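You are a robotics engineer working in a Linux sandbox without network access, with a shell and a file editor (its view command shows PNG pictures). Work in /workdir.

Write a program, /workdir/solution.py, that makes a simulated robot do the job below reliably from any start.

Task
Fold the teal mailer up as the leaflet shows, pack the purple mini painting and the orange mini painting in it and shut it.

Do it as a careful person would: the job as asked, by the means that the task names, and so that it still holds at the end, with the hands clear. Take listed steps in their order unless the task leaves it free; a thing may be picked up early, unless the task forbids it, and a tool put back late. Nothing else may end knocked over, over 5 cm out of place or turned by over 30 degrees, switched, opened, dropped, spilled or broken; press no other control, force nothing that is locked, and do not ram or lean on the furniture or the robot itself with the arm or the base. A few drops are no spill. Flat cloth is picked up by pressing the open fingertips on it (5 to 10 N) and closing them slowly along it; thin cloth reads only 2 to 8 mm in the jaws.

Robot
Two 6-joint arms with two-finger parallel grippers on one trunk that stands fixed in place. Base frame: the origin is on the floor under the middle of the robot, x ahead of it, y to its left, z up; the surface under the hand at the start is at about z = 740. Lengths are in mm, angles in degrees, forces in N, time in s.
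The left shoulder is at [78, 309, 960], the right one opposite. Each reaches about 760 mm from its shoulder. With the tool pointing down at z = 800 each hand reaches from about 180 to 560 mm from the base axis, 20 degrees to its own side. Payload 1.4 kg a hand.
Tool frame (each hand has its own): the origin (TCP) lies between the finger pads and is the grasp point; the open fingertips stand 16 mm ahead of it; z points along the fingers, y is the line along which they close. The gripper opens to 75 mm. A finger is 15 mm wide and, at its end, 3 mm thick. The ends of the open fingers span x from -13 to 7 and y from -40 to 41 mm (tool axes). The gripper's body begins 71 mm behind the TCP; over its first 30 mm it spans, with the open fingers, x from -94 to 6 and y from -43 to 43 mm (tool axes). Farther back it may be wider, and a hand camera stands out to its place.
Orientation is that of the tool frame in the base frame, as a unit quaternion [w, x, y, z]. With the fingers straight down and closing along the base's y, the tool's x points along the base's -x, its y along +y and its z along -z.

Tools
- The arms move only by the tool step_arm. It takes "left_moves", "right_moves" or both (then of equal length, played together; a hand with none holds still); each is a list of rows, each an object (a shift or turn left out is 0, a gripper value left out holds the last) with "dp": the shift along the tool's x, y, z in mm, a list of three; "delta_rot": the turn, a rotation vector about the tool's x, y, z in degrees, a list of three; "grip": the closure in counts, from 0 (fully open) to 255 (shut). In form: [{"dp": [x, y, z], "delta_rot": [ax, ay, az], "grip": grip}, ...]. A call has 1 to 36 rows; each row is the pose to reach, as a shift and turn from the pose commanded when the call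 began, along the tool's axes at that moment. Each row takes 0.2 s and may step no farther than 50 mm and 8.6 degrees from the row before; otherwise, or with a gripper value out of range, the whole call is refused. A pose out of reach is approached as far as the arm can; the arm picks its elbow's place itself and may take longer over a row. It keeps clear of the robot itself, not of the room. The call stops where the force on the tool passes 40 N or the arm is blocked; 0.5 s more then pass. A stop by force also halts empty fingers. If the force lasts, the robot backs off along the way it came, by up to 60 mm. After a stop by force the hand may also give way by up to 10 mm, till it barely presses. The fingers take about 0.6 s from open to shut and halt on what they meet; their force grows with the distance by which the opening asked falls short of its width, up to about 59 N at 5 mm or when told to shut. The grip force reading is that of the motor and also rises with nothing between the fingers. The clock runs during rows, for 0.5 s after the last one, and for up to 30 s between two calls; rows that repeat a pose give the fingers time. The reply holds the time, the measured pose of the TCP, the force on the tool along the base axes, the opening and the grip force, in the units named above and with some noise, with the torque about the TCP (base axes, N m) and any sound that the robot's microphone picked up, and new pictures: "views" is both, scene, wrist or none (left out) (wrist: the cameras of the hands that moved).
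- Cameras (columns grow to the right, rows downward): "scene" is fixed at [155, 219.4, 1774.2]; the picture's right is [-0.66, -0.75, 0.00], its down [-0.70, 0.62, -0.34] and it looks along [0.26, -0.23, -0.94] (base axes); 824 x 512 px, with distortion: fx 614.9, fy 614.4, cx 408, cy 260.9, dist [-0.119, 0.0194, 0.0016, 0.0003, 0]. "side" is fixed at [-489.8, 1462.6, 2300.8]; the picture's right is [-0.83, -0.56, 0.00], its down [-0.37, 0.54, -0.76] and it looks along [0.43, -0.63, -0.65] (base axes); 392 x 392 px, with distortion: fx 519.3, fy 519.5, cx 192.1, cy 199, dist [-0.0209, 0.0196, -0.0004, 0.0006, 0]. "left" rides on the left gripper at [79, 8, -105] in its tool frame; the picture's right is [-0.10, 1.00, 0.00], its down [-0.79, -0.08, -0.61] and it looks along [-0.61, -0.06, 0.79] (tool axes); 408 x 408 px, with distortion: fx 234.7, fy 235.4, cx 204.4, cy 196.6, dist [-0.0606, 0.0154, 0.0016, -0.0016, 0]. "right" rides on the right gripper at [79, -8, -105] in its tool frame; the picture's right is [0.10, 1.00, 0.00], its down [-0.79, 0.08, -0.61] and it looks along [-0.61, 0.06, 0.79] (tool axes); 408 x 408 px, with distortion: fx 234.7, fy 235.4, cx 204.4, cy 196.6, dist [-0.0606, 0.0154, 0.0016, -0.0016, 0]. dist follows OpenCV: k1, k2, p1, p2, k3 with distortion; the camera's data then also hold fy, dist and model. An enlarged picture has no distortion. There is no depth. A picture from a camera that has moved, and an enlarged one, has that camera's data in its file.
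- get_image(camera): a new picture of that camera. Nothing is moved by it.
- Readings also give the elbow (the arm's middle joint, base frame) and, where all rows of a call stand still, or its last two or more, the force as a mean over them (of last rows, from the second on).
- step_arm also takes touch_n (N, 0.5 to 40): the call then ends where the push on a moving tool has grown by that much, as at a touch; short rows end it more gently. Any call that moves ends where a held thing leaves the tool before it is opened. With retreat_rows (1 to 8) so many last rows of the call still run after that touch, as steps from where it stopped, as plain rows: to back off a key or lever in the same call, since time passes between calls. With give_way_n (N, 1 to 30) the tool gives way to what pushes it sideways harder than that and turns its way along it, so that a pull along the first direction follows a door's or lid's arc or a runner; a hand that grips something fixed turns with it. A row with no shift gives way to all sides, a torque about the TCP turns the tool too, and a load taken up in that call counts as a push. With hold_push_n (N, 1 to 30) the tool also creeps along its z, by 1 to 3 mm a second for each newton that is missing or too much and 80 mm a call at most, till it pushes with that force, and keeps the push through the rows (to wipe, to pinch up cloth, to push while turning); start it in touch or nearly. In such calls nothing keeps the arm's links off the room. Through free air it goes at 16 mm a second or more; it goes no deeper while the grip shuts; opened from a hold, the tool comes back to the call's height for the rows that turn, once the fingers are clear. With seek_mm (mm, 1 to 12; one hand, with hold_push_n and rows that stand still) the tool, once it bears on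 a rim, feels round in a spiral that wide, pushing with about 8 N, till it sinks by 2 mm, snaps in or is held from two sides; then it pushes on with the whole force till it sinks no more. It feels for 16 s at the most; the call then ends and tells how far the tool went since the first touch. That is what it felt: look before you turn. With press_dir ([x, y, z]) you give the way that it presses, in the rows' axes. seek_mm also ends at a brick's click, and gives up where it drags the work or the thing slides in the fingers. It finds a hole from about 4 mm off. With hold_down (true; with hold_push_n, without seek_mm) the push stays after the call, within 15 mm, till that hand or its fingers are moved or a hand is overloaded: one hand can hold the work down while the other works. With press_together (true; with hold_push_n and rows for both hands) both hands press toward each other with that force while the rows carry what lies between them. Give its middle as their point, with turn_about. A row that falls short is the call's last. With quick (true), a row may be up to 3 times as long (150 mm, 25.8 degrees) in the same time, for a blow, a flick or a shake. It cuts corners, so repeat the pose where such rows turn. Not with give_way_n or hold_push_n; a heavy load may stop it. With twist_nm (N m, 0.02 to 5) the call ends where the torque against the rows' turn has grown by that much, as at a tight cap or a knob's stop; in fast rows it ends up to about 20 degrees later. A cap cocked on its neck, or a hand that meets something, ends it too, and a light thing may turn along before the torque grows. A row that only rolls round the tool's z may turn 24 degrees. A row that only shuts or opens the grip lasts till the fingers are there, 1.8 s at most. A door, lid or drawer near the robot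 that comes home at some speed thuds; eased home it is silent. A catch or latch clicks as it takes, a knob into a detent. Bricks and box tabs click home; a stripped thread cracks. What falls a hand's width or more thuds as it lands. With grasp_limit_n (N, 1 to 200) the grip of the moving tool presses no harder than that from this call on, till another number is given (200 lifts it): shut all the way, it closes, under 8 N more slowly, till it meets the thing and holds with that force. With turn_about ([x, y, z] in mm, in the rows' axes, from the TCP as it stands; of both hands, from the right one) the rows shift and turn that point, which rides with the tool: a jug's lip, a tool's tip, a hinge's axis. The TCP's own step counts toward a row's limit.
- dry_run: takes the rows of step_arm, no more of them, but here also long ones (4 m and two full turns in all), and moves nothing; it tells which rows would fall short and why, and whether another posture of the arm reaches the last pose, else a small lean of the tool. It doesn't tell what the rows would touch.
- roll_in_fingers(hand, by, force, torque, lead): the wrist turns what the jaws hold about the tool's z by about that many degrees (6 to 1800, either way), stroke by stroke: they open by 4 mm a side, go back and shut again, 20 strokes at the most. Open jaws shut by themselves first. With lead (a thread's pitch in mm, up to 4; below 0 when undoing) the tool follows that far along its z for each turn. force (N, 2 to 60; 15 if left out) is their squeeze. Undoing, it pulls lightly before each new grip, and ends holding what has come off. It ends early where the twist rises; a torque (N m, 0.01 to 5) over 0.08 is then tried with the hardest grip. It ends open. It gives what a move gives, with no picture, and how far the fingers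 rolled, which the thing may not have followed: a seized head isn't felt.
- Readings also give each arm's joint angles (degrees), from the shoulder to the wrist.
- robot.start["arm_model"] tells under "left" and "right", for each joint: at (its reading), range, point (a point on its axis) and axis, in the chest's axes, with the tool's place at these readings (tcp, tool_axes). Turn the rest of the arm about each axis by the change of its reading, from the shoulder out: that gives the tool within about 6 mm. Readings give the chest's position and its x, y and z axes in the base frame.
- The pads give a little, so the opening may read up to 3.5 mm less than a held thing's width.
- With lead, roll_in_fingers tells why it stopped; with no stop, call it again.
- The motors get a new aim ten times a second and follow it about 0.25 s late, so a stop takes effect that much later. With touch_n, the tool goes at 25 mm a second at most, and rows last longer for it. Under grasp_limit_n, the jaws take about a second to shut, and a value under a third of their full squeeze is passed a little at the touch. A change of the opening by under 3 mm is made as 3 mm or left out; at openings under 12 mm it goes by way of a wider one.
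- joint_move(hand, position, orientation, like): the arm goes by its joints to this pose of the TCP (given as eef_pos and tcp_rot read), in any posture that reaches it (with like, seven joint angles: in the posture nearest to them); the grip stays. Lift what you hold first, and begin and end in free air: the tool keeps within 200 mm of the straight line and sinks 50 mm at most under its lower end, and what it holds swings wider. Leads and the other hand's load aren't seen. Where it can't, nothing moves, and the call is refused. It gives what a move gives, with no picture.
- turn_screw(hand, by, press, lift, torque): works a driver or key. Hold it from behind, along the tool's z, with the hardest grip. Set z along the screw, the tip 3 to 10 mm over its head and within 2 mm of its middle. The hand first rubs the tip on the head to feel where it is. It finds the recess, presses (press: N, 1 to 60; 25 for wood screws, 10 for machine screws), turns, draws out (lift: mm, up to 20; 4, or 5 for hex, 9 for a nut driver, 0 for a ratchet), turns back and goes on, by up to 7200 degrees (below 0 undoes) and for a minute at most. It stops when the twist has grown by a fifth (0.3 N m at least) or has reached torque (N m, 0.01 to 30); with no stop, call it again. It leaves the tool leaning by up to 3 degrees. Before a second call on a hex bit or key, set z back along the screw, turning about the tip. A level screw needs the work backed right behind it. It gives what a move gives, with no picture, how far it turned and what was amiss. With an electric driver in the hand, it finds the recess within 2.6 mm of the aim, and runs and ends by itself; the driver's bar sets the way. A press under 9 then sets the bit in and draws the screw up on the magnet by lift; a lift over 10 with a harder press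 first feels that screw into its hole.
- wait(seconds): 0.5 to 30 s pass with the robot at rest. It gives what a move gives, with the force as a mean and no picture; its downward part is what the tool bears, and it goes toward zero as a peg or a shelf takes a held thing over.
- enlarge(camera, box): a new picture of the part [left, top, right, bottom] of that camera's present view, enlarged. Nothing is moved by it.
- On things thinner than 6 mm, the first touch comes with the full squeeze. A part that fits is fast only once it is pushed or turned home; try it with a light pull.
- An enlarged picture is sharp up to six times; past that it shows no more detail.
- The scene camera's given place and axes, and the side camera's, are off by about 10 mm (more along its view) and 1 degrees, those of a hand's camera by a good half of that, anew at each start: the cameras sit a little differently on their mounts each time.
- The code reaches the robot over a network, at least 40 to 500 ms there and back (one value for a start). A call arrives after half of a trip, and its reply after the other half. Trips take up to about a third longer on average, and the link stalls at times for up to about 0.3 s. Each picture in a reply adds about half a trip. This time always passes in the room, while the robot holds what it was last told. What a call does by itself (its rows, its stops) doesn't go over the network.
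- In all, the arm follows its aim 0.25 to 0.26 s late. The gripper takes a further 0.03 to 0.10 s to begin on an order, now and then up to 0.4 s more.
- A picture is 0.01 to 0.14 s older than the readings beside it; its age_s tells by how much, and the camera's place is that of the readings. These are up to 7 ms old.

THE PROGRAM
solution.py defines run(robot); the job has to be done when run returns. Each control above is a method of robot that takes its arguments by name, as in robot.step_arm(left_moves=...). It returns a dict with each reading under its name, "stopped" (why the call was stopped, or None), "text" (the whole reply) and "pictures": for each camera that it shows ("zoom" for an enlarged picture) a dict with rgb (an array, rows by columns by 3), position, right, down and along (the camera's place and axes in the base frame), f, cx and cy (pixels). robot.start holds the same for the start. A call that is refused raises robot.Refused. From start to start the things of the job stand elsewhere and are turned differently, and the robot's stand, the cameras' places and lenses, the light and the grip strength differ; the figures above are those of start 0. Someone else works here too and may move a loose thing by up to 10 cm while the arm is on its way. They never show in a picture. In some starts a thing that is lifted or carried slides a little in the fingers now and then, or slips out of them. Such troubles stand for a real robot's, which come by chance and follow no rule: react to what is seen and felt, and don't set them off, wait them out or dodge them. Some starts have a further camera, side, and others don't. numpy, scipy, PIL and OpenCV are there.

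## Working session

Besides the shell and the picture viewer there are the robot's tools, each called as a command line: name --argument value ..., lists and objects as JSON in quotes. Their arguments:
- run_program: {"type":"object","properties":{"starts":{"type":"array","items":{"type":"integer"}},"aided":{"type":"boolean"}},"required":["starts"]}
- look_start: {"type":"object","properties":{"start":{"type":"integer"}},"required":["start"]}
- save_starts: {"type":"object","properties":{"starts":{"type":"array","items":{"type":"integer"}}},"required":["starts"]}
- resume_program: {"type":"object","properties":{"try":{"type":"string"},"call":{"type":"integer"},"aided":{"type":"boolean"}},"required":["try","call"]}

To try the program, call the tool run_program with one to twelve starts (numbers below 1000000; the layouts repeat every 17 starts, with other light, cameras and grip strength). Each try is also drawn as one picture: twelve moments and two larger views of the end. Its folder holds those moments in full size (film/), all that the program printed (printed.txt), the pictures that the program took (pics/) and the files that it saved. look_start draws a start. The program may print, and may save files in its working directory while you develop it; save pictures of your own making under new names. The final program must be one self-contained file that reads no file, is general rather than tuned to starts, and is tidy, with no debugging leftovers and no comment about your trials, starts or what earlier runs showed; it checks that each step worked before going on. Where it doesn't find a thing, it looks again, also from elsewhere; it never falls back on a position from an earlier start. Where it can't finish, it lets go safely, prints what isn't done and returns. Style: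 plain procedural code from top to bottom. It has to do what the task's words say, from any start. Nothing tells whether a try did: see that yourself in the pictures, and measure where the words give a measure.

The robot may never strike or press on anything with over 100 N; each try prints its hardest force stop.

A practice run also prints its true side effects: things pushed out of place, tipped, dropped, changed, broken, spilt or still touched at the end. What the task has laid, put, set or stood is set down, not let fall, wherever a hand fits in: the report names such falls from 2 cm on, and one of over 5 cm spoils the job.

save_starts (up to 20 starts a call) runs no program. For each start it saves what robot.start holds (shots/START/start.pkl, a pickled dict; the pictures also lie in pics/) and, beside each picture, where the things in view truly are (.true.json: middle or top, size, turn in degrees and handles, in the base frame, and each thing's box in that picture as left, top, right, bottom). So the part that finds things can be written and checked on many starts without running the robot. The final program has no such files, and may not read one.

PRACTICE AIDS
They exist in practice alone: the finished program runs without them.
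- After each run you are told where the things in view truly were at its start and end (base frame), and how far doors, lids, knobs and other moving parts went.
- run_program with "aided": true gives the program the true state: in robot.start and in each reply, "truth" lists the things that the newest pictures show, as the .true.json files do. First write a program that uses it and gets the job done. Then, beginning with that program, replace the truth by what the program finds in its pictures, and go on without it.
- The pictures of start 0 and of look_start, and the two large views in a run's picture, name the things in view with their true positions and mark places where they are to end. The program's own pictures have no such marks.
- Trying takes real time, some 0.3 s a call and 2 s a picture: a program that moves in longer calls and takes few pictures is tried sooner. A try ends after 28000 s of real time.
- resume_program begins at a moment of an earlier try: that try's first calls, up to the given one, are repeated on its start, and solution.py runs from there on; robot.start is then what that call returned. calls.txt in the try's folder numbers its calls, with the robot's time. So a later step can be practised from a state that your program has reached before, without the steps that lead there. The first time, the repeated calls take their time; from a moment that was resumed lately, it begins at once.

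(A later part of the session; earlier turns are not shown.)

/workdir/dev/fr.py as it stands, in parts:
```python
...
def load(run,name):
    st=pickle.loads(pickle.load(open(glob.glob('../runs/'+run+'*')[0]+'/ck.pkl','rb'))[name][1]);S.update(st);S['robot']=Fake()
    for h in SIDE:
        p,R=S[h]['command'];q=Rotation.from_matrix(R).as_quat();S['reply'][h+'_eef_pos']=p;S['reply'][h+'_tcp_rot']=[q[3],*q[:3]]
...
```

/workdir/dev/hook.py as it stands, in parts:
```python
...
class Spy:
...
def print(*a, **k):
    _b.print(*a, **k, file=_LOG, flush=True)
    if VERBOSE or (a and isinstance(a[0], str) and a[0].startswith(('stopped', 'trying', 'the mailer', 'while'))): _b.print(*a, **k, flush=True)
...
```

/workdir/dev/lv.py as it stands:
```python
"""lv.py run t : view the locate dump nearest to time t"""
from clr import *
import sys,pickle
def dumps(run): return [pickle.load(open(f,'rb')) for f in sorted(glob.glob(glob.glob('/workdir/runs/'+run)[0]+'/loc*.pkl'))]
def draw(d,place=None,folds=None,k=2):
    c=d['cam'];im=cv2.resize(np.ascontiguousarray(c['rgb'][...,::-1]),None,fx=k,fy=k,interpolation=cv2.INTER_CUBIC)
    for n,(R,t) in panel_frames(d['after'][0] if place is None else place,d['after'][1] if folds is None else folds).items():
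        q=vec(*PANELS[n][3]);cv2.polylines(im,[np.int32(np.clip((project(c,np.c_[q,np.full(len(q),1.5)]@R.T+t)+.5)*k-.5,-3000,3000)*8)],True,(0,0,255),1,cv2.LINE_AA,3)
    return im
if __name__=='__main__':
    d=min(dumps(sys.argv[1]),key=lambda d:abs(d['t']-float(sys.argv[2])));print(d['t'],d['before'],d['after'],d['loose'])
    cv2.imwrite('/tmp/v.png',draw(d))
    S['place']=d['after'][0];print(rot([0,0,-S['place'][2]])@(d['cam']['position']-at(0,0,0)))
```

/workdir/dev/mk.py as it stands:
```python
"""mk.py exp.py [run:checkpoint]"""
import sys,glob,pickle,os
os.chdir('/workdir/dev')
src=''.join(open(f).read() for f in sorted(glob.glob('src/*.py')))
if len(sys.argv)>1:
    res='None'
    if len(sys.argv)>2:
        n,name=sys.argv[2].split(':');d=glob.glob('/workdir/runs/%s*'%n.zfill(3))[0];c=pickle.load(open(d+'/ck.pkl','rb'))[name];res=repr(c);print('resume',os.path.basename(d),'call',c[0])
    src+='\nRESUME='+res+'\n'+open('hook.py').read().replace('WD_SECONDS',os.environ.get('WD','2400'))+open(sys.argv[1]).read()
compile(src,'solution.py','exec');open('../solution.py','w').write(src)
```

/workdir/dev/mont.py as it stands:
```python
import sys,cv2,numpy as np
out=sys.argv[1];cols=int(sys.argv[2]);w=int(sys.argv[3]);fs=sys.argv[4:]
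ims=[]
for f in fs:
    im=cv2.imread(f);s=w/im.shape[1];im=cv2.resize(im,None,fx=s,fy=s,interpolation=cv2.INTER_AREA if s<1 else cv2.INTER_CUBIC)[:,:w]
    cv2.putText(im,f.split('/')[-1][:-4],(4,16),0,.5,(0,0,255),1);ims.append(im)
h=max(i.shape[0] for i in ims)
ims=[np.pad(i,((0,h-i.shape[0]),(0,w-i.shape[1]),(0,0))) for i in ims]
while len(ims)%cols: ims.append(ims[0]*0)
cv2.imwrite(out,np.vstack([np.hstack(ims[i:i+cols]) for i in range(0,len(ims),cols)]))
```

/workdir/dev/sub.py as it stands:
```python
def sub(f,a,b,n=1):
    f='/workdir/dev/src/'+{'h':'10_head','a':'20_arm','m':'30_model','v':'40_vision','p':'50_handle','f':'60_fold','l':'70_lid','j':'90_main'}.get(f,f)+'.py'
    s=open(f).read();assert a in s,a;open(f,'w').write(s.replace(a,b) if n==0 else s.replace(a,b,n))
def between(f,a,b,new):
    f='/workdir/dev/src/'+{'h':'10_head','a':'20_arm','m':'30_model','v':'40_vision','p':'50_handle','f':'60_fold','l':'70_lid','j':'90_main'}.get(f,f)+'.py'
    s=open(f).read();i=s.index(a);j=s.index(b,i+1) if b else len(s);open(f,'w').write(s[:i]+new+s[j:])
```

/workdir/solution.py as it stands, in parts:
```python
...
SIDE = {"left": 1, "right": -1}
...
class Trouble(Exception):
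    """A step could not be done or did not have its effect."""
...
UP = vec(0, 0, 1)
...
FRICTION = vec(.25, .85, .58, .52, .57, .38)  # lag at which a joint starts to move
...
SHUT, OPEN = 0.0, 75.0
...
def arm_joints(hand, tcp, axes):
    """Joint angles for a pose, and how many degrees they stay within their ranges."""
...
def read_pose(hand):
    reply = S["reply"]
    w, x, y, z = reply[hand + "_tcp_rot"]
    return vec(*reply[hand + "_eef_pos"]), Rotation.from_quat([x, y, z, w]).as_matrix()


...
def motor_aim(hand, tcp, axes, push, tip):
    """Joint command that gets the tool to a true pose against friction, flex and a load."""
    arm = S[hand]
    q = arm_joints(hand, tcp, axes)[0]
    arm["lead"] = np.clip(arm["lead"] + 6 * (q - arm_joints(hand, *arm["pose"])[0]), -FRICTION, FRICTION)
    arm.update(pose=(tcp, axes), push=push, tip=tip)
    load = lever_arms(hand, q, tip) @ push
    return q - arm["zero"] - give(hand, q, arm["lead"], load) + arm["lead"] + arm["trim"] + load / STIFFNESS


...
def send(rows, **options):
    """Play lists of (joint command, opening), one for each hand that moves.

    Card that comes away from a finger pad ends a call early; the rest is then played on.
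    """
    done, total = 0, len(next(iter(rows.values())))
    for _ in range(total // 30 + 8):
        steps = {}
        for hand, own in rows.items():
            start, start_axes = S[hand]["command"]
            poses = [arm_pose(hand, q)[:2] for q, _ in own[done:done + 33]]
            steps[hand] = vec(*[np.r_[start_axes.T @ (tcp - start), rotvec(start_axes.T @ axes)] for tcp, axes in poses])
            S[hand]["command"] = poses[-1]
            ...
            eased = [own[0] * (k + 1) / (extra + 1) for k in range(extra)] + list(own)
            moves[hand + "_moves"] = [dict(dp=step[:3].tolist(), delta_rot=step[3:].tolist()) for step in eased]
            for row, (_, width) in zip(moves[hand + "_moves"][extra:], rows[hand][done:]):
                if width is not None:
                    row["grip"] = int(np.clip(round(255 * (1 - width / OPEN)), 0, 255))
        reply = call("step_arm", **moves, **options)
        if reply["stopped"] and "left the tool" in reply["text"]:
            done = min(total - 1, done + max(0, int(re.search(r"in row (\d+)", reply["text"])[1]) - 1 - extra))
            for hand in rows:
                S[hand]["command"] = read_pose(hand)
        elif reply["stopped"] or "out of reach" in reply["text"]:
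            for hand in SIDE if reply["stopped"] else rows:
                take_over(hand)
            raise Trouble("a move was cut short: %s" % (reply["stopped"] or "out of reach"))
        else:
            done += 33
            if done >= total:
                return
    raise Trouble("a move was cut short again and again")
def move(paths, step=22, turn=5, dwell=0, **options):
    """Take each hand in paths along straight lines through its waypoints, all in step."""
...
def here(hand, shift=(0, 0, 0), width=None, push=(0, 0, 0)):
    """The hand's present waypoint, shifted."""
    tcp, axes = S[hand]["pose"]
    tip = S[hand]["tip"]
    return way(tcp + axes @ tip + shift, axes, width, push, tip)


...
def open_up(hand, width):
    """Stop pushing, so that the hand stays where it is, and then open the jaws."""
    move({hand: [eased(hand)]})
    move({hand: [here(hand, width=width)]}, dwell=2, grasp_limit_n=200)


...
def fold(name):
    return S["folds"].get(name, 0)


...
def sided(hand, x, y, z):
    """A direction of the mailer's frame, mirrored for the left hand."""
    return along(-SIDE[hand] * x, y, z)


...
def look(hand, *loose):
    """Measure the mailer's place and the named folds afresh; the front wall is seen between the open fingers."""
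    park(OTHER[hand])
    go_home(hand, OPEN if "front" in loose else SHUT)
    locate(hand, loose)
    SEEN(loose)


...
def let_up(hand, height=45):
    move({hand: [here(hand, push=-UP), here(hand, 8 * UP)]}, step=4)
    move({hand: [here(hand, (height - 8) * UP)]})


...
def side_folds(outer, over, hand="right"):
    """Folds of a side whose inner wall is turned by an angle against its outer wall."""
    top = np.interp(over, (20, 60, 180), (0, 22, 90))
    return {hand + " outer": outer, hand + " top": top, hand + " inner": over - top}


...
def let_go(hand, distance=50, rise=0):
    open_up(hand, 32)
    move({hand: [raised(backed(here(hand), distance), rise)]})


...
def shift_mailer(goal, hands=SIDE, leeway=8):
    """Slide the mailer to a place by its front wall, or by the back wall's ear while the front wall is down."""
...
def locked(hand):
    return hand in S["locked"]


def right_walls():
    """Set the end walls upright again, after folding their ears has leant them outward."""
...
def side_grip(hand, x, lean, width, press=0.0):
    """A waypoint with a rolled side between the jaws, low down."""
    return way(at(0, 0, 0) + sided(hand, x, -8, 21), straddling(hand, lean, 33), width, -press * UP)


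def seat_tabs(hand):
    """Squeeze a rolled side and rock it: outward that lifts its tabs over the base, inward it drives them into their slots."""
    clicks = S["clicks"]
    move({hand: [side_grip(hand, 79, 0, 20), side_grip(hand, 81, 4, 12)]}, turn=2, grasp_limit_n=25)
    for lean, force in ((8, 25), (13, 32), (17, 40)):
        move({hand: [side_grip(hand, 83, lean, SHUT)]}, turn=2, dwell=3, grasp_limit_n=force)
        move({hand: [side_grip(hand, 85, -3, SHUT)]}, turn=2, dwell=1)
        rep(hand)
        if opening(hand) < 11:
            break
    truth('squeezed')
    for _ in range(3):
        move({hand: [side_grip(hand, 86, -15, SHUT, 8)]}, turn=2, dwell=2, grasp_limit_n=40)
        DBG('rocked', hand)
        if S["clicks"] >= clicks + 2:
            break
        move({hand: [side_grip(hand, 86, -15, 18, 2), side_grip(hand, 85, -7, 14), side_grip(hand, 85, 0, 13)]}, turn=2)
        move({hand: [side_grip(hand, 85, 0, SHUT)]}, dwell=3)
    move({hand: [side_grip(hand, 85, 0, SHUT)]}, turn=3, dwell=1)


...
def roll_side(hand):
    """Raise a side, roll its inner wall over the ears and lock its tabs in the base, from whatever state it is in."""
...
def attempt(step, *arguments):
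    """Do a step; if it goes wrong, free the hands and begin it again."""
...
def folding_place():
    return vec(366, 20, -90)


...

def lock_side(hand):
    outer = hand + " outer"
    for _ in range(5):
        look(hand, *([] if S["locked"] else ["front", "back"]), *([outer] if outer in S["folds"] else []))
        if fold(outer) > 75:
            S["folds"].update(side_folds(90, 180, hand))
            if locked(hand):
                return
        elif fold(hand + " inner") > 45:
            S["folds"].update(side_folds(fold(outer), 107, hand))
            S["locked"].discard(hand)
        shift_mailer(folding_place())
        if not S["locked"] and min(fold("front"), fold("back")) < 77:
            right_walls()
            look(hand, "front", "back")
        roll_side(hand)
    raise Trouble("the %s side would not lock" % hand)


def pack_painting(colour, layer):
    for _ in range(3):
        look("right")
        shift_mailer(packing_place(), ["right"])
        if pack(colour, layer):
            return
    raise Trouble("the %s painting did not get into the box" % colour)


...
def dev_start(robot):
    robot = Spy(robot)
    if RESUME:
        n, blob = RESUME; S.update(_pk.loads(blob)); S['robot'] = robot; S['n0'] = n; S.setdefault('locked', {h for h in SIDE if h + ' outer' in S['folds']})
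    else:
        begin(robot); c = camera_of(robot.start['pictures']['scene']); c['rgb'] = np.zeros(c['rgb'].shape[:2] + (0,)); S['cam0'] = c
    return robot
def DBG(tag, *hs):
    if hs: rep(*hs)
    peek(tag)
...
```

```bash
cd /workdir/runs; python3 - <<'EOF'
import pickle,glob,numpy as np
np.set_printoptions(precision=2,suppress=True,linewidth=200)
for d in sorted(glob.glob('088_*'))+['094_start40']:
    ck=pickle.load(open(d+'/ck.pkl','rb'))
    out=[]
    for k,(n,b) in ck.items():
        S=pickle.loads(b)
        m=[np.abs(S[h]['trim']).max() for h in ('left','right')]
        out.append('%s:%.1f/%.1f'%(k,*m))
    print(d,' '.join(out))
S=pickle.loads(pickle.load(open('088_start40/ck.pkl','rb'))['s8'][1]);print(S['right']['trim'],S['left']['trim'])
EOF
grep -n "settle(" /workdir/dev/src/*.py | cut -c1-120
```

```text
088_start26 s0:0.0/0.0 s1:0.0/0.1 s2:0.0/0.4 s3:0.8/0.2 s4:0.6/0.6 s5:0.4/0.5 s6:0.8/0.5 s7:0.8/0.5 s8:0.8/0.0
088_start28 s0:0.0/0.0 s1:0.0/0.2 s2:0.0/0.1 s3:0.3/0.2 s4:0.1/0.0 s5:0.2/0.2 s6:0.2/0.2 s7:0.0/0.2 s8:0.0/0.6 s9:0.0/0.3 s10:0.0/0.3 s11:0.0/0.3 s12:0.0/0.1 s13:0.0/0.1 s14:0.0/0.4
088_start29 s0:0.0/0.0 s1:0.0/0.1 s2:0.0/0.0 s3:0.2/0.3 s4:0.6/0.6 s5:0.1/0.0 s6:0.3/0.0 s7:0.3/0.0 s8:0.3/0.0 s9:0.3/0.0 s10:0.2/0.0 s11:0.2/0.0 s12:0.2/0.3 s13:0.2/0.3 s14:0.2/0.2
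088_start30 s0:0.0/0.0 s1:0.0/0.1 s2:0.0/0.4 s3:0.1/0.3 s4:0.4/0.1 s5:0.5/0.2 s6:0.7/0.2 s7:0.2/0.2 s8:0.2/0.5 s9:0.2/0.2 s10:0.6/0.2 s11:0.6/0.2 s12:0.6/0.2 s13:0.6/0.2 s14:0.6/0.3
088_start36 s0:0.0/0.0 s1:0.0/0.1 s2:0.0/0.2 s3:0.1/0.2 s4:0.4/0.0 s5:0.1/0.0 s6:0.5/0.0 s7:0.4/0.0 s8:0.4/0.2 s9:0.4/0.1 s10:0.2/0.1 s11:0.2/0.6 s12:0.2/0.1 s13:0.2/0.1 s14:0.2/0.4
088_start40 s0:0.0/0.0 s1:0.0/0.0 s2:0.0/0.0 s3:0.1/0.1 s4:0.5/0.8 s5:0.2/0.8 s6:0.7/0.8 s7:0.4/0.8 s8:0.4/0.8
088_start41 s0:0.0/0.0 s1:0.0/0.1 s2:0.0/0.0 s3:0.1/0.1 s4:0.1/0.2 s5:0.2/0.0 s6:0.1/0.0 s7:0.3/0.0 s8:0.3/0.3 s9:0.3/0.3 s10:0.1/0.3 s11:0.1/0.1 s12:0.1/0.2 s13:0.1/0.2 s14:0.1/0.5
088_start54 s0:0.0/0.0 s1:0.0/0.1 s2:0.0/0.6 s3:0.3/0.5 s4:0.2/0.5 s5:0.2/0.0 s6:0.3/0.0 s7:0.4/0.0 s8:0.4/0.2 s9:0.4/0.1 s10:0.3/0.1 s11:0.3/0.6 s12:0.3/0.2 s13:0.3/0.2 s14:0.3/0.8
094_start40 s9:0.4/0.8 s10:0.2/0.8
[-0.07 -0.85 -0.58  0.52 -0.57 -0.38] [ 0.25 -0.21  0.    0.44  0.29  0.21]
/workdir/dev/src/20_arm.py:213:def settle(*hands):
/workdir/dev/src/50_handle.py:61:        settle("right")
/workdir/dev/src/50_handle.py:194:        settle(*SIDE)
/workdir/dev/src/60_fold.py:69:    settle(hand)
/workdir/dev/src/60_fold.py:102:    settle(hand)
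/workdir/dev/src/60_fold.py:187:    settle("right")
/workdir/dev/src/60_fold.py:208:    settle("right")
/workdir/dev/src/60_fold.py:247:    settle("right")
/workdir/dev/src/60_fold.py:458:    settle(hand)
/workdir/dev/src/60_fold.py:476:    settle(hand)
/workdir/dev/src/70_lid.py:41:        settle("right")
```

```bash
cd /workdir/dev; rm -f ../solution.py; python3 - <<'EOF'
from sub import *
sub('a','''    arm["lead"] = np.clip(arm["lead"] + 6 * (q - arm_joints(hand, *arm["pose"])[0]), -FRICTION, FRICTION)
''','''    change = q - arm_joints(hand, *arm["pose"])[0]
    arm["lead"] = np.clip(arm["lead"] + 6 * change, -FRICTION, FRICTION)
    arm["trim"] = arm["trim"] * np.exp(-abs(change).max() / 8)
''')
between('j','def lock_side(hand):','def pack_painting','''def lock_side(hand):
    outer = hand + " outer"
    for _ in range(5):
        look(hand, *([] if S["locked"] else ["front", "back"]), *([outer] if outer in S["folds"] else []))
        if fold(outer) > 70:
            S["folds"].update(side_folds(90, 180, hand))
            if locked(hand):
                return
        elif fold(hand + " inner") > 45:
            S["folds"].update(side_folds(fold(outer), 107, hand))
            S["locked"].discard(hand)
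        shift_mailer(folding_place())
        if not S["locked"] and min(fold("front"), fold("back")) < 77 and fold(outer) <= 70:
            right_walls()
            look(hand, "front", "back")
        roll_side(hand)
    raise Trouble("the %s side would not lock" % hand)


''')
EOF
cat > x1.py <<'EOF'
VERBOSE=True; LAST=9
def run(robot):
    dev_start(robot); hand='right'
    S["folds"].update(side_folds(50,107))
    open_up(hand,24); move({hand:[here(hand,62*UP+sided(hand,0,-12,0))]},step=10); let_up(hand); let_go('left',85); DBG('sprung')
    ck('sprung')
    attempt(lock_side,'right')
EOF
python3 mk.py x1.py 089:sq
```

```text
resume 089_start26 call 572
```

resume_program --try "089_start26" --call 572 --aided true

```text
start 26: the program crashed; ended at 1950 s after 354 calls; force stops 0; side effects: none; picture: runs/095_start26/film.png
truly, at the start (base frame, mm): teal mailer middle [358.0, 193.0, 741.0], turned -69.0 degrees; purple mini painting middle [413.0, -178.0, 749.0], turned -68.0 degrees; teal mailer inside top [362.0, 195.0, 743.0], turned -69.0 degrees; orange mini painting middle [555.0, -48.0, 749.0], turned -26.0 degrees; teal mailer left outer wall middle [316.0, 305.0, 741.0], turned to -0.0 degrees (shut 90.0, open 0.0); teal mailer front wall middle [276.0, 162.0, 741.0], turned to 0.0 degrees (shut 90.0, open 0.0); teal mailer left front ear middle [238.0, 265.0, 741.0], turned to -0.0 degrees (shut 90.0, open 0.0); teal mailer left wall top middle [304.0, 338.0, 741.0], turned to 0.0 degrees (shut 90.0, open 0.0); teal mailer back wall middle [441.0, 224.0, 741.0], turned to -0.0 degrees (shut 90.0, open 0.0); teal mailer left back ear middle [401.0, 327.0, 741.0], turned to 0.0 degrees (shut 90.0, open 0.0); teal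 mailer left inner wall middle [292.0, 370.0, 741.0], turned to 0.0 degrees (shut 90.0, open 0.0); teal mailer right outer wall middle [401.0, 81.0, 741.0], turned to -0.0 degrees (shut 90.0, open 0.0); teal mailer right front ear middle [316.0, 60.0, 741.0], turned to -0.0 degrees (shut 90.0, open 0.0); teal mailer right back ear middle [478.0, 121.0, 741.0], turned to 0.0 degrees (shut 90.0, open 0.0); teal mailer lid middle [522.0, 255.0, 741.0], turned to -0.0 degrees (shut 90.0, open 0.0); teal mailer left lid wing middle [486.0, 349.0, 741.0], turned to 0.0 degrees (shut 90.0, open 0.0)
truly, at the end (base frame, mm): teal mailer middle [380.0, 18.0, 741.0], turned -96.0 degrees; purple mini painting middle [281.0, -337.0, 749.0], turned -1.0 degrees; teal mailer inside top [384.0, 17.0, 743.0], turned -96.0 degrees; orange mini painting middle [509.0, -336.0, 749.0], turned -1.0 degrees; teal mailer front wall middle [319.0, 24.0, 772.0], turned to 81.1 degrees (shut 90.0, open 0.0); teal mailer left front ear middle [352.0, 103.0, 775.0], turned to 97.2 degrees (shut 90.0, open 0.0); teal mailer right front ear middle [335.0, -65.0, 775.0], turned to 84.7 degrees (shut 90.0, open 0.0); teal mailer right inner wall middle [370.0, -86.0, 805.0], turned to 66.0 degrees (shut 90.0, open 0.0); teal mailer left back ear middle [429.0, 98.0, 777.0], turned to 90.0 degrees (shut 90.0, open 0.0); teal mailer back wall middle [445.0, 11.0, 772.0], turned to 74.4 degrees (shut 90.0, open 0.0); teal mailer left outer wall middle [393.0, 137.0, 742.0], turned to 0.0 degrees (shut 90.0, open 0.0); teal mailer right outer wall middle [369.0, -93.0, 764.0], turned to 44.7 degrees (shut 90.0, open 0.0); teal mailer right back ear middle [412.0, -74.0, 777.0], turned to 84.1 degrees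 (shut 90.0, open 0.0); teal mailer lid middle [467.0, 9.0, 855.0], turned to 0.8 degrees (shut 90.0, open 0.0); teal mailer right wall top middle [367.0, -115.0, 789.0], turned to 45.8 degrees (shut 90.0, open 0.0); teal mailer left wall top middle [396.0, 172.0, 742.0], turned to 0.7 degrees (shut 90.0, open 0.0)
truly, parts that move: teal mailer left outer wall turns from 90 (shut) to 0 (open) degrees: -0 at the start, -0 to 0.4 on the way, 0 at the end; teal mailer front wall turns from 90 (shut) to 0 (open) degrees: 0 at the start, 0 to 92.4 on the way, 81.1 at the end; teal mailer left front ear turns from 90 (shut) to 0 (open) degrees: -0 at the start, -0 to 97.6 on the way, 97.2 at the end; teal mailer left wall top turns from 90 (shut) to 0 (open) degrees: 0 at the start, 0 to 0.8 on the way, 0.7 at the end; teal mailer back wall turns from 90 (shut) to 0 (open) degrees: -0 at the start, -0 to 92.4 on the way, 74.4 at the end; teal mailer left back ear turns from 90 (shut) to 0 (open) degrees: 0 at the start, 0 to 90.4 on the way, 90 at the end; teal mailer left inner wall turns from 90 (shut) to 0 (open) degrees: 0 at the start, 0 to 0.6 on the way, 0.6 at the end; teal mailer right outer wall turns from 90 (shut) to 0 (open) degrees: -0 at the start, -0 to 90.4 on the way, 44.7 at the end
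:F0.5 e1,-0,-0][247:F0.5 e0,-0,0][259:F0.4 e1,0,-1]   t1840 r [ 68.7 -10.   23.2] e[ 1.4  0.1 -1. ] o21.6/0.5
  T1840 rolled box [359.0, 16.0, 741.0] -91.0 0 BW=91 FW=81 LBE=90 LFE=97 RBE=90 RFE=89 RIW=104 ROW=89 RWTp=63
   t1846 r [ 88.9 -10.3  20. ] e[ 3.9 -2.3 -1. ] o9.1/23.8
  T1846 squeezed box [357.0, 11.0, 742.0] -90.0 0 BW=91 FW=82 LBE=90 LFE=97 RBE=90 RFE=90 RIW=114 ROW=90 RWTp=66
   t1849 r [ 83.  -10.4  20.6] e[-3.  -2.4 -0.4] o15.0/37.9
  T1849 rocked box [360.0, 19.0, 742.0] -92.0 0 BW=91 FW=82 LBE=90 LFE=97 RBE=90 RFE=90 RIW=108 ROW=90 RWTp=72
  >> stopped in row 9 (right hand): the held thing left the tool; the commanded pose is now the measured one
   t1860 r [77.1 -8.6 21.1] e[-8.9 -0.6  0.1] o13.5/35.7
  T1860 rocked box [367.0, 25.0, 742.0] -91.0 1 BW=91 FW=82 LBE=90 LFE=97 RBE=90 RFE=90 RIW=107 ROW=90 RWTp=73
   t1869 r [76.4 -8.6 21.3] e[-9.6 -0.6  0.3] o14.2/34.1
  T1869 rocked box [369.0, 25.0, 742.0] -91.0 0 BW=91 FW=83 LBE=90 LFE=97 RBE=90 RFE=90 RIW=103 ROW=90 RWTp=77
  >> stopped in row 8 (right hand): the held thing left the tool; the commanded pose is now the measured one
   t1894 r [ 96.3 -23.5  65.7] e[11.1 -3.1 -1.3] o0.0/44.2
  T1894 pressed 19 box [368.0, 21.0, 742.0] -89.0 0 BW=91 FW=82 LBE=90 LFE=97 RBE=87 RFE=79 RIW=66 ROW=46 RWTp=51
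  T1905 rest box [380.0, 16.0, 741.0] -85.0 0 BW=80 FW=81 LBE=90 LFE=97 RBE=84 RFE=80 RIW=66 ROW=45 RWTp=46
  see [379.2  25.1 -84.1] {'front': 90, 'back': 79, 'right outer': 43}
  T1915 seen box [380.0, 16.0, 741.0] -85.0 0 BW=80 FW=81 LBE=90 LFE=97 RBE=84 RFE=80 RIW=66 ROW=45 RWTp=46
  see [360.3  18.4 -87.2] {'front': 96, 'back': 75}
  T1935 seen box [366.0, 12.0, 742.0] -90.0 0 BW=77 FW=81 LBE=90 LFE=97 RBE=84 RFE=85 RIW=66 ROW=45 RWTp=46
Traceback (most recent call last):
  File "solution.py", line 2079, in run
    attempt(lock_side,'right')
    ~~~~~~~^^^^^^^^^^^^^^^^^^^
  File "solution.py", line 1813, in attempt
    return step(*arguments)
  File "solution.py", line 1889, in lock_side
    right_walls()
    ~~~~~~~~~~~^^
  File "solution.py", line 1528, in right_walls
    clamp("left", grasp, 45)
    ~~~~~^^^^^^^^^^^^^^^^^^^
  File "solution.py", line 1471, in clamp
    raise Trouble("the %s hand missed the card" % hand)
<run_path>.Trouble: the left hand missed the card
```

```bash
cd /workdir/runs; sed -E 's/ (LBE|LFE)=[0-9]+//g; s/\[[0-9]*:F[^]]*\]/./g' 095_start26/log.txt | cut -c1-170 | head -90
```

```text
  T1205 sprung box [351.0, 16.0, 741.0] -90.0 0 BW=80 FW=81 RBE=84 RFE=88 RIW=64 ROW=50 RWTp=46
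== ck sprung 581 t1205
  see [351.   23.1 -89.3] {'front': 82, 'back': 81, 'right outer': 48}
  T1215 seen box [351.0, 16.0, 741.0] -90.0 0 BW=80 FW=81 RBE=84 RFE=88 RIW=64 ROW=50 RWTp=46
  see [367.3  23.8 -90.1] {'front': 82, 'back': 77}
  T1234 seen box [367.0, 15.0, 741.0] -91.0 0 BW=78 FW=81 RBE=84 RFE=88 RIW=64 ROW=50 RWTp=46
   t1259 r [ 62.1 -11.6  88.4] e[ 4.   3.4 -3.3] o50.0/0.7
  T1259 entered box [363.0, 17.0, 742.0] -91.0 0 BW=85 FW=81 RBE=89 RFE=89 RIW=63 ROW=88 RWTp=46
.........   t1274 r [ 68.5 -10.1  24.9] e[ 1.2 -0.   0.8] o21.8/0.8
  T1274 rolled box [362.0, 18.0, 741.0] -91.0 0 BW=91 FW=81 RBE=90 RFE=89 RIW=100 ROW=89 RWTp=66
   t1280 r [89.  -8.3 20.8] e[ 4.  -0.3 -0.2] o9.1/22.6
  T1280 squeezed box [361.0, 14.0, 742.0] -91.0 0 BW=91 FW=82 RBE=90 RFE=90 RIW=112 ROW=90 RWTp=68
   t1283 r [83.8 -8.  22. ] e[-2.2 -0.   1. ] o14.7/37.6
  T1283 rocked box [364.0, 21.0, 742.0] -92.0 0 BW=91 FW=82 RBE=90 RFE=90 RIW=105 ROW=90 RWTp=75
  >> stopped in row 9 (right hand): the held thing left the tool; the commanded pose is now the measured one
   t1293 r [77.5 -9.6 19. ] e[-8.5 -1.6 -2. ] o12.9/36.6
  T1293 rocked box [371.0, 27.0, 744.0] -92.0 2 BW=91 FW=82 LLW=4 RBE=90 RFE=90 RIW=105 ROW=90 RWTp=75
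  >> stopped in row 8 (right hand): the held thing left the tool; the commanded pose is now the measured one
   t1303 r [73.7 -8.4 18.5] e[-12.3  -0.4  -2.5] o11.8/34.8
  T1303 rocked box [378.0, 30.0, 745.0] -92.0 2 BW=91 FW=83 LLW=5 L=4 RBE=90 RFE=90 RIW=105 ROW=90 RWTp=75
  >> stopped in row 8 (right hand): the held thing left the tool; the commanded pose is now the measured one
   t1327 r [ 83.2 -19.2  67.1] e[-1.8  1.2  0.1] o0.0/43.6
  T1327 pressed 19 box [375.0, 26.0, 742.0] -89.0 0 BW=91 FW=82 RBE=88 RFE=82 RIW=68 ROW=57 RWTp=47
  T1338 rest box [392.0, 27.0, 741.0] -84.0 0 BW=80 FW=81 RBE=84 RFE=82 RIW=67 ROW=51 RWTp=46
  see [391.8  37.6 -83.5] {'front': 81, 'back': 77, 'right outer': 48}
  T1348 seen box [392.0, 27.0, 741.0] -84.0 0 BW=80 FW=81 RBE=84 RFE=82 RIW=67 ROW=51 RWTp=46
  see [367.1  17.6 -89.9] {'front': 81, 'back': 76}
  T1369 seen box [367.0, 8.0, 742.0] -91.0 0 BW=78 FW=80 RBE=84 RFE=82 RIW=67 ROW=50 RWTp=46
trying again, as the left hand missed the card
  see [367.2  15.6 -90.1] {'front': 79, 'back': 77, 'right outer': 48}
  T1406 seen box [367.0, 8.0, 741.0] -91.0 0 BW=78 FW=78 RBE=84 RFE=82 RIW=67 ROW=50 RWTp=46
   t1431 r [ 63.  -12.8  89.6] e[ 4.9  2.2 -2. ] o49.7/0.6
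  T1431 entered box [363.0, 9.0, 742.0] -91.0 0 BW=84 FW=78 RBE=89 RFE=89 RIW=66 ROW=87 RWTp=45
........  >> stopped in row 2 (right hand): the held thing left the tool; the commanded pose is now the measured one
.   t1448 r [68.5 -9.9 27.2] e[1.2 0.2 3.1] o20.0/3.5
  T1448 rolled box [362.0, 10.0, 742.0] -91.0 0 BW=91 FW=80 RBE=90 RFE=89 RIW=110 ROW=90 RWTp=55
  >> stopped in row 4 (right hand): the held thing left the tool; the commanded pose is now the measured one
   t1455 r [84.5 -6.7 23.6] e[-0.5  1.3  2.6] o9.0/22.3
  T1455 squeezed box [364.0, 11.0, 743.0] -90.0 1 BW=91 FW=81 RBE=90 RFE=90 RIW=119 ROW=90 RWTp=60
   t1458 r [79.4 -5.8 23.5] e[-6.6  2.2  2.5] o14.3/36.1
  T1458 rocked box [368.0, 17.0, 741.0] -92.0 0 BW=91 FW=81 RBE=90 RFE=90 RIW=115 ROW=90 RWTp=65
  >> stopped in row 9 (right hand): the held thing left the tool; the commanded pose is now the measured one
   t1468 r [78.1 -8.9 18.9] e[-7.9 -0.9 -2.1] o13.5/36.0
  T1468 rocked box [371.0, 18.0, 742.0] -92.0 1 BW=91 FW=82 LLW=4 L=4 RBE=90 RFE=90 RIW=109 ROW=90 RWTp=71
  >> stopped in row 8 (right hand): the held thing left the tool; the commanded pose is now the measured one
   t1477 r [74.9 -9.1 18.7] e[-11.1  -1.1  -2.3] o11.6/38.1
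  T1477 rocked box [378.0, 20.0, 745.0] -92.0 2 BW=91 FW=83 LLW=5 L=4 RBE=90 RFE=90 RIW=106 ROW=90 RWTp=74
  >> stopped in row 8 (right hand): the held thing left the tool; the commanded pose is now the measured one
   t1503 r [ 82.6 -19.2  68.8] e[-2.   1.8  1.8] o0.0/43.5
  T1503 pressed 19 box [375.0, 17.0, 742.0] -89.0 0 BW=91 FW=82 L=4 RBE=88 RFE=83 RIW=71 ROW=51 RWTp=46
  T1514 rest box [389.0, 15.0, 741.0] -84.0 0 BW=80 FW=81 RBE=84 RFE=85 RIW=71 ROW=51 RWTp=46
  see [388.2  24.4 -83.6] {'front': 81, 'back': 77, 'right outer': 48}
  T1524 seen box [389.0, 15.0, 741.0] -84.0 0 BW=80 FW=81 RBE=84 RFE=85 RIW=71 ROW=51 RWTp=46
  see [365.2  22.2 -89.9] {'front': 81, 'back': 76}
  T1544 seen box [365.0, 12.0, 741.0] -90.0 0 BW=78 FW=80 RBE=84 RFE=85 RIW=70 ROW=50 RWTp=45
trying again, as the left hand missed the card
  see [364.9  19.6 -89.8] {'front': 81, 'back': 77, 'right outer': 48}
  T1581 seen box [365.0, 12.0, 741.0] -90.0 0 BW=78 FW=80 RBE=84 RFE=85 RIW=70 ROW=50 RWTp=45
   t1606 r [ 61.4 -13.2  89.4] e[ 3.3  1.8 -2.2] o49.7/0.9
  T1606 entered box [360.0, 13.0, 742.0] -90.0 0 BW=85 FW=80 RBE=89 RFE=89 RIW=68 ROW=88 RWTp=44
.........   t1620 r [ 69.2 -11.8  26.2] e[ 2.  -1.7  2. ] o19.0/2.5
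  T1620 rolled box [360.0, 14.0, 741.0] -91.0 0 BW=91 FW=80 RBE=90 RFE=89 RIW=107 ROW=89 RWTp=60
   t1627 r [ 88.  -10.2  21.6] e[ 3.  -2.2  0.6] o9.1/24.2
  T1627 squeezed box [359.0, 11.0, 742.0] -90.0 0 BW=91 FW=81 RBE=90 RFE=90 RIW=118 ROW=90 RWTp=61
   t1629 r [ 83.9 -10.3  21.5] e[-2.1 -2.3  0.5] o15.3/35.5
  T1629 rocked box [361.0, 17.0, 742.0] -91.0 0 BW=91 FW=82 RBE=90 RFE=90 RIW=113 ROW=90 RWTp=67
   t1639 r [ 82.6 -13.9  19.1] e[-3.4 -5.9 -1.9] o15.5/36.2
  T1639 rocked box [363.0, 19.0, 742.0] -91.0 0 BW=91 FW=82 RBE=90 RFE=90 RIW=107 ROW=90 RWTp=73
  >> stopped in row 9 (right hand): the held thing left the tool; the commanded pose is now the measured one
   t1649 r [77.  -9.6 19.7] e[-9.  -1.6 -1.3] o13.8/36.7
  T1649 rocked box [370.0, 24.0, 742.0] -91.0 0 BW=91 FW=82 RBE=90 RFE=90 RIW=105 ROW=90 RWTp=75
  >> stopped in row 8 (right hand): the held thing left the tool; the commanded pose is now the measured one
   t1674 r [ 83.7 -21.6  68.6] e[-2.8  0.9  1.6] o0.0/43.7
  T1674 pressed 19 box [368.0, 19.0, 742.0] -89.0 0 BW=91 FW=82 RBE=88 RFE=88 RIW=71 ROW=56 RWTp=45
  T1684 rest box [379.0, 12.0, 741.0] -84.0 0 BW=80 FW=81 RBE=84 RFE=89 RIW=71 ROW=51 RWTp=46
  see [378.5  21.1 -83.2] {'front': 90, 'back': 78, 'right outer': 48}
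  T1694 seen box [379.0, 12.0, 741.0] -84.0 0 BW=80 FW=81 RBE=84 RFE=89 RIW=71 ROW=51 RWTp=46
  see [367.   21.3 -90. ] {'front': 82, 'back': 75}
  T1714 seen box [367.0, 13.0, 741.0] -90.0 0 BW=77 FW=81 RBE=84 RFE=89 RIW=70 ROW=51 RWTp=45
trying again, as the left hand missed the card
  see [369.   21.5 -89.9] {'front': 82, 'back': 75, 'right outer': 48}
  T1753 seen box [369.0, 13.0, 741.0] -91.0 0 BW=77 FW=81 RBE=84 RFE=89 RIW=70 ROW=51 RWTp=45
   t1782 r [ 90.7  45.7 118.8] e[1.6 0.6 0.2] o0.0/44.2
  T1782 held box [367.0, 13.0, 744.0] -91.0 3 BW=92 FW=92 L=4 RBE=88 RFE=89 RIW=70 ROW=50 RWTp=45
  see [366.5  20.5 -89.9] {'front': 82, 'back': 80}
  T1801 seen box [367.0, 13.0, 741.0] -90.0 0 BW=80 FW=81 RBE=84 RFE=89 RIW=70 ROW=50 RWTp=45
   t1825 r [ 62.7 -13.6  88.6] e[ 4.6  1.4 -3. ] o50.0/0.2
  T1825 entered box [360.0, 15.0, 742.0] -91.0 0 BW=84 FW=81 RBE=89 RFE=89 RIW=69 ROW=86 RWTp=44
.........   t1840 r [ 68.7 -10.   23.2] e[ 1.4  0.1 -1. ] o21.6/0.5
  T1840 rolled box [359.0, 16.0, 741.0] -91.0 0 BW=91 FW=81 RBE=90 RFE=89 RIW=104 ROW=89 RWTp=63
```

```bash
cd /workdir/runs/095_start26; ls; ls film; awk '$0 ~ /13[6-9][0-9]\.|140[0-9]\./' calls.txt | cut -c1-200 | head -30
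```

```text
calls.txt
ck.pkl
film
film.png
loc001.pkl
loc002.pkl
loc003.pkl
loc004.pkl
loc005.pkl
loc006.pkl
loc007.pkl
loc008.pkl
loc009.pkl
loc010.pkl
loc011.pkl
loc012.pkl
loc013.pkl
loc014.pkl
log.txt
pics
printed.txt
solution.py
00_1192s.png
01_1192s.png
02_1256s.png
03_1323s.png
04_1350s.png
05_1423s.png
06_1577s.png
07_1661s.png
08_1715s.png
09_1810s.png
10_1905s.png
11_1950s.png
654 1360.1 s step_arm
655 1362.2 s step_arm
656 1363.3 s step_arm
657 1365.0 s step_arm
658 1366.5 s step_arm
659 1368.6 s step_arm
660 1369.0 s get_image
661 1374.3 s step_arm
662 1378.8 s step_arm
663 1380.5 s step_arm
664 1384.6 s step_arm
665 1385.6 s step_arm
666 1387.1 s step_arm
667 1389.2 s step_arm
668 1390.5 s step_arm
669 1392.2 s step_arm
670 1394.1 s step_arm
671 1395.5 s step_arm
672 1400.0 s step_arm
673 1401.2 s joint_move
674 1402.3 s joint_move
675 1406.4 s step_arm
676 1406.8 s get_image
```

```bash
cd /workdir/dev; cat > x1.py <<'EOF'
VERBOSE=True; LAST=9
def run(robot):
    robot=Spy(robot)
    r=robot.start
    print({k:r[k] for k in r if k.startswith('left')})
    robot.get_image(camera='left'); robot.enlarge(camera='scene',box=[330,130,650,330])
EOF
python3 mk.py x1.py; python3 lv.py 095 1369
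```

```text
Traceback (most recent call last):
  File "/workdir/dev/lv.py", line 11, in <module>
    d=min(dumps(sys.argv[1]),key=lambda d:abs(d['t']-float(sys.argv[2])));print(d['t'],d['before'],d['after'],d['loose'])
          ~~~~~^^^^^^^^^^^^^
  File "/workdir/dev/lv.py", line 4, in dumps
    def dumps(run): return [pickle.load(open(f,'rb')) for f in sorted(glob.glob(glob.glob('/workdir/runs/'+run)[0]+'/loc*.pkl'))]
                                                                                ~~~~~~~~~~~~~~~~~~~~~~~~~~~~~~~^^^
IndexError: list index out of range
```

resume_program --try "095_start26" --call 666

```text
start 26: the program ran to its end; ended at 1388 s after 2 calls; force stops 0; side effects: none; picture: runs/096_start26/film.png
truly, at the start (base frame, mm): teal mailer middle [358.0, 193.0, 741.0], turned -69.0 degrees; purple mini painting middle [413.0, -178.0, 749.0], turned -68.0 degrees; teal mailer inside top [362.0, 195.0, 743.0], turned -69.0 degrees; orange mini painting middle [555.0, -48.0, 749.0], turned -26.0 degrees; teal mailer left outer wall middle [316.0, 305.0, 741.0], turned to -0.0 degrees (shut 90.0, open 0.0); teal mailer front wall middle [276.0, 162.0, 741.0], turned to 0.0 degrees (shut 90.0, open 0.0); teal mailer left front ear middle [238.0, 265.0, 741.0], turned to -0.0 degrees (shut 90.0, open 0.0); teal mailer left wall top middle [304.0, 338.0, 741.0], turned to 0.0 degrees (shut 90.0, open 0.0); teal mailer back wall middle [441.0, 224.0, 741.0], turned to -0.0 degrees (shut 90.0, open 0.0); teal mailer left back ear middle [401.0, 327.0, 741.0], turned to 0.0 degrees (shut 90.0, open 0.0); teal mailer left inner wall middle [292.0, 370.0, 741.0], turned to 0.0 degrees (shut 90.0, open 0.0); teal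 mailer right outer wall middle [401.0, 81.0, 741.0], turned to -0.0 degrees (shut 90.0, open 0.0); teal mailer right front ear middle [316.0, 60.0, 741.0], turned to -0.0 degrees (shut 90.0, open 0.0); teal mailer right back ear middle [478.0, 121.0, 741.0], turned to 0.0 degrees (shut 90.0, open 0.0); teal mailer lid middle [522.0, 255.0, 741.0], turned to -0.0 degrees (shut 90.0, open 0.0); teal mailer left lid wing middle [486.0, 349.0, 741.0], turned to 0.0 degrees (shut 90.0, open 0.0)
truly, at the end (base frame, mm): teal mailer middle [367.0, 8.0, 741.0], turned -91.0 degrees; purple mini painting middle [281.0, -337.0, 749.0], turned -1.0 degrees; teal mailer inside top [371.0, 8.0, 743.0], turned -91.0 degrees; orange mini painting middle [509.0, -336.0, 749.0], turned -1.0 degrees; teal mailer front wall middle [304.0, 9.0, 772.0], turned to 78.3 degrees (shut 90.0, open 0.0); teal mailer left front ear middle [330.0, 91.0, 776.0], turned to 97.5 degrees (shut 90.0, open 0.0); teal mailer left back ear middle [407.0, 93.0, 776.0], turned to 90.3 degrees (shut 90.0, open 0.0); teal mailer left outer wall middle [369.0, 128.0, 742.0], turned to 0.0 degrees (shut 90.0, open 0.0); teal mailer back wall middle [431.0, 8.0, 772.0], turned to 77.6 degrees (shut 90.0, open 0.0); teal mailer right front ear middle [328.0, -79.0, 776.0], turned to 82.5 degrees (shut 90.0, open 0.0); teal mailer lid middle [449.0, 8.0, 857.0], turned to 0.6 degrees (shut 90.0, open 0.0); teal mailer right inner wall middle [366.0, -89.0, 806.0], turned to 66.9 degrees (shut 90.0, open 0.0); teal mailer left wall top middle [369.0, 163.0, 742.0], turned to 0.8 degrees (shut 90.0, open 0.0); teal mailer left lid wing middle [450.0, 108.0, 857.0], turned to -0.6 degrees (shut 90.0, open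 0.0); teal mailer right back ear middle [405.0, -79.0, 776.0], turned to 84.1 degrees (shut 90.0, open 0.0); teal mailer right outer wall middle [366.0, -100.0, 766.0], turned to 50.5 degrees (shut 90.0, open 0.0)
truly, parts that move: teal mailer left outer wall turns from 90 (shut) to 0 (open) degrees: -0 at the start, -0 to 0.4 on the way, 0 at the end; teal mailer front wall turns from 90 (shut) to 0 (open) degrees: 0 at the start, 0 to 82.6 on the way, 78.3 at the end; teal mailer left front ear turns from 90 (shut) to 0 (open) degrees: -0 at the start, -0 to 97.6 on the way, 97.5 at the end; teal mailer left wall top turns from 90 (shut) to 0 (open) degrees: 0 at the start, 0 to 0.8 on the way, 0.8 at the end; teal mailer back wall turns from 90 (shut) to 0 (open) degrees: -0 at the start, -0 to 91.3 on the way, 77.6 at the end; teal mailer left back ear turns from 90 (shut) to 0 (open) degrees: 0 at the start, 0 to 90.4 on the way, 90.3 at the end; teal mailer left inner wall turns from 90 (shut) to 0 (open) degrees: 0 at the start, 0 to 0.6 on the way, 0.6 at the end; teal mailer right outer wall turns from 90 (shut) to 0 (open) degrees: -0 at the start, -0 to 90.4 on the way, 50.5 at the end
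{'left_eef_pos': [323.8, 41.1, 813.5], 'left_tcp_rot': [0.111, 0.702, 0.7, 0.065], 'left_contact_force': [-1.4, 0.4, 0.9], 'left_mean force': [-0.3, 0.06, 0.88], 'left_ft_torque': [-0.01, 0.02, -0.01], 'left_opening': 0.0, 'left_grip_force': 32.4, 'left_joint angles': [52.7, 28.1, 0.0, 110.3, 29.9, 99.0, -38.3], 'left_elbow': [147.0, 185.1, 1193.0]}
```

```bash
cd /workdir/dev; ls ../runs/096_start26/pics; python3 mont.py /tmp/m.png 2 600 ../runs/096_start26/pics/*left.png ../runs/096_start26/pics/*zoom.png
```

```text
732_left.json
732_left.png
733_zoom.json
733_zoom.png
```

View /tmp/m.png

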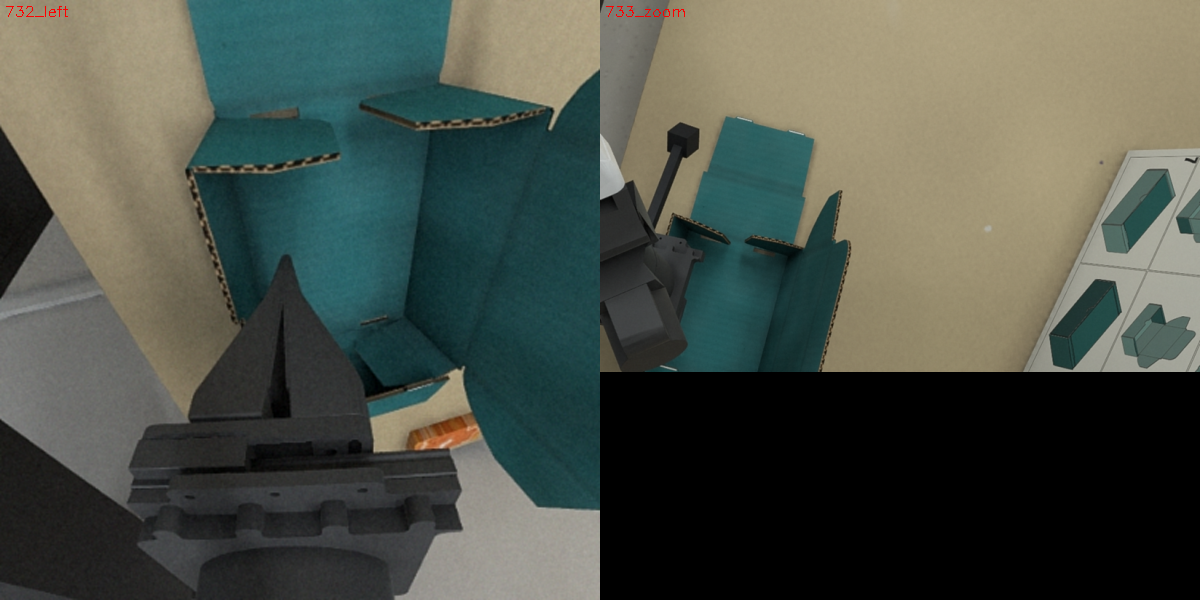

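```bash
cd /workdir/runs; grep -c "left the tool" 08[48]_*/log.txt | tr '\n' ' '; echo; grep -B3 -A3 "left the tool" 088_start54/log.txt | sed 's/\[[0-9]*:F[^]]*\]/./g' | cut -c1-200
cd /workdir/dev; rm -f ../solution.py; python3 - <<'EOF'
from sub import *
sub('a','''            for hand in rows:
                S[hand]["command"] = read_pose(hand)
''','''            resting = {hand: [(arm_joints(hand, *S[hand]["command"])[0], None)] for hand in SIDE if hand not in rows}
            for hand in SIDE:
                S[hand]["command"] = read_pose(hand)
            if resting:
                send(resting)
''')
sub('a','''    Card that comes away from a finger pad ends a call early; the rest is then played on.
''','''    Card that comes away from a finger pad ends a call early and resets both hands' commands;
    the resting hand then gets its command again and the remaining rows are played.
''')
sub('f','''        move({hand: [side_grip(hand, 86, -15, SHUT, 8)]}, turn=2, dwell=2, grasp_limit_n=40)
        DBG('rocked', hand)
        if S["clicks"] >= clicks + 2:
            break
        move({hand: [side_grip(hand, 86, -15, 18, 2), side_grip(hand, 85, -7, 14), side_grip(hand, 85, 0, 13)]}, turn=2)
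''','''        for lean in (-15, -22):
            if S["clicks"] < clicks + 2:
                move({hand: [side_grip(hand, 83 - .35 * lean, lean, SHUT, 9)]}, turn=2, dwell=2, grasp_limit_n=40)
                DBG('rocked', hand)
        if S["clicks"] >= clicks + 2:
            break
        move({hand: [side_grip(hand, 86, -12, 18, 2), side_grip(hand, 85, -6, 15), side_grip(hand, 85, 0, 12)]}, turn=2)
''')
EOF
cat > x1.py <<'EOF'
VERBOSE=True; LAST=9
def run(robot):
    dev_start(robot); hand='right'
    look(hand,'front','back','right outer'); shift_mailer(folding_place())
    roll_side(hand)
EOF
python3 mk.py x1.py 095:sprung
```

```text
084_start19/log.txt:1 084_start21/log.txt:0 084_start22/log.txt:1 084_start24/log.txt:0 084_start25/log.txt:2 084_start37/log.txt:1 084_start44/log.txt:0 084_start49/log.txt:0 088_start26/log.txt:3 088_start28/log.txt:0 088_start29/log.txt:1 088_start30/log.txt:1 088_start36/log.txt:1 088_start40/log.txt:1 088_start41/log.txt:0 088_start54/log.txt:0 
resume 095_start26 call 581
```

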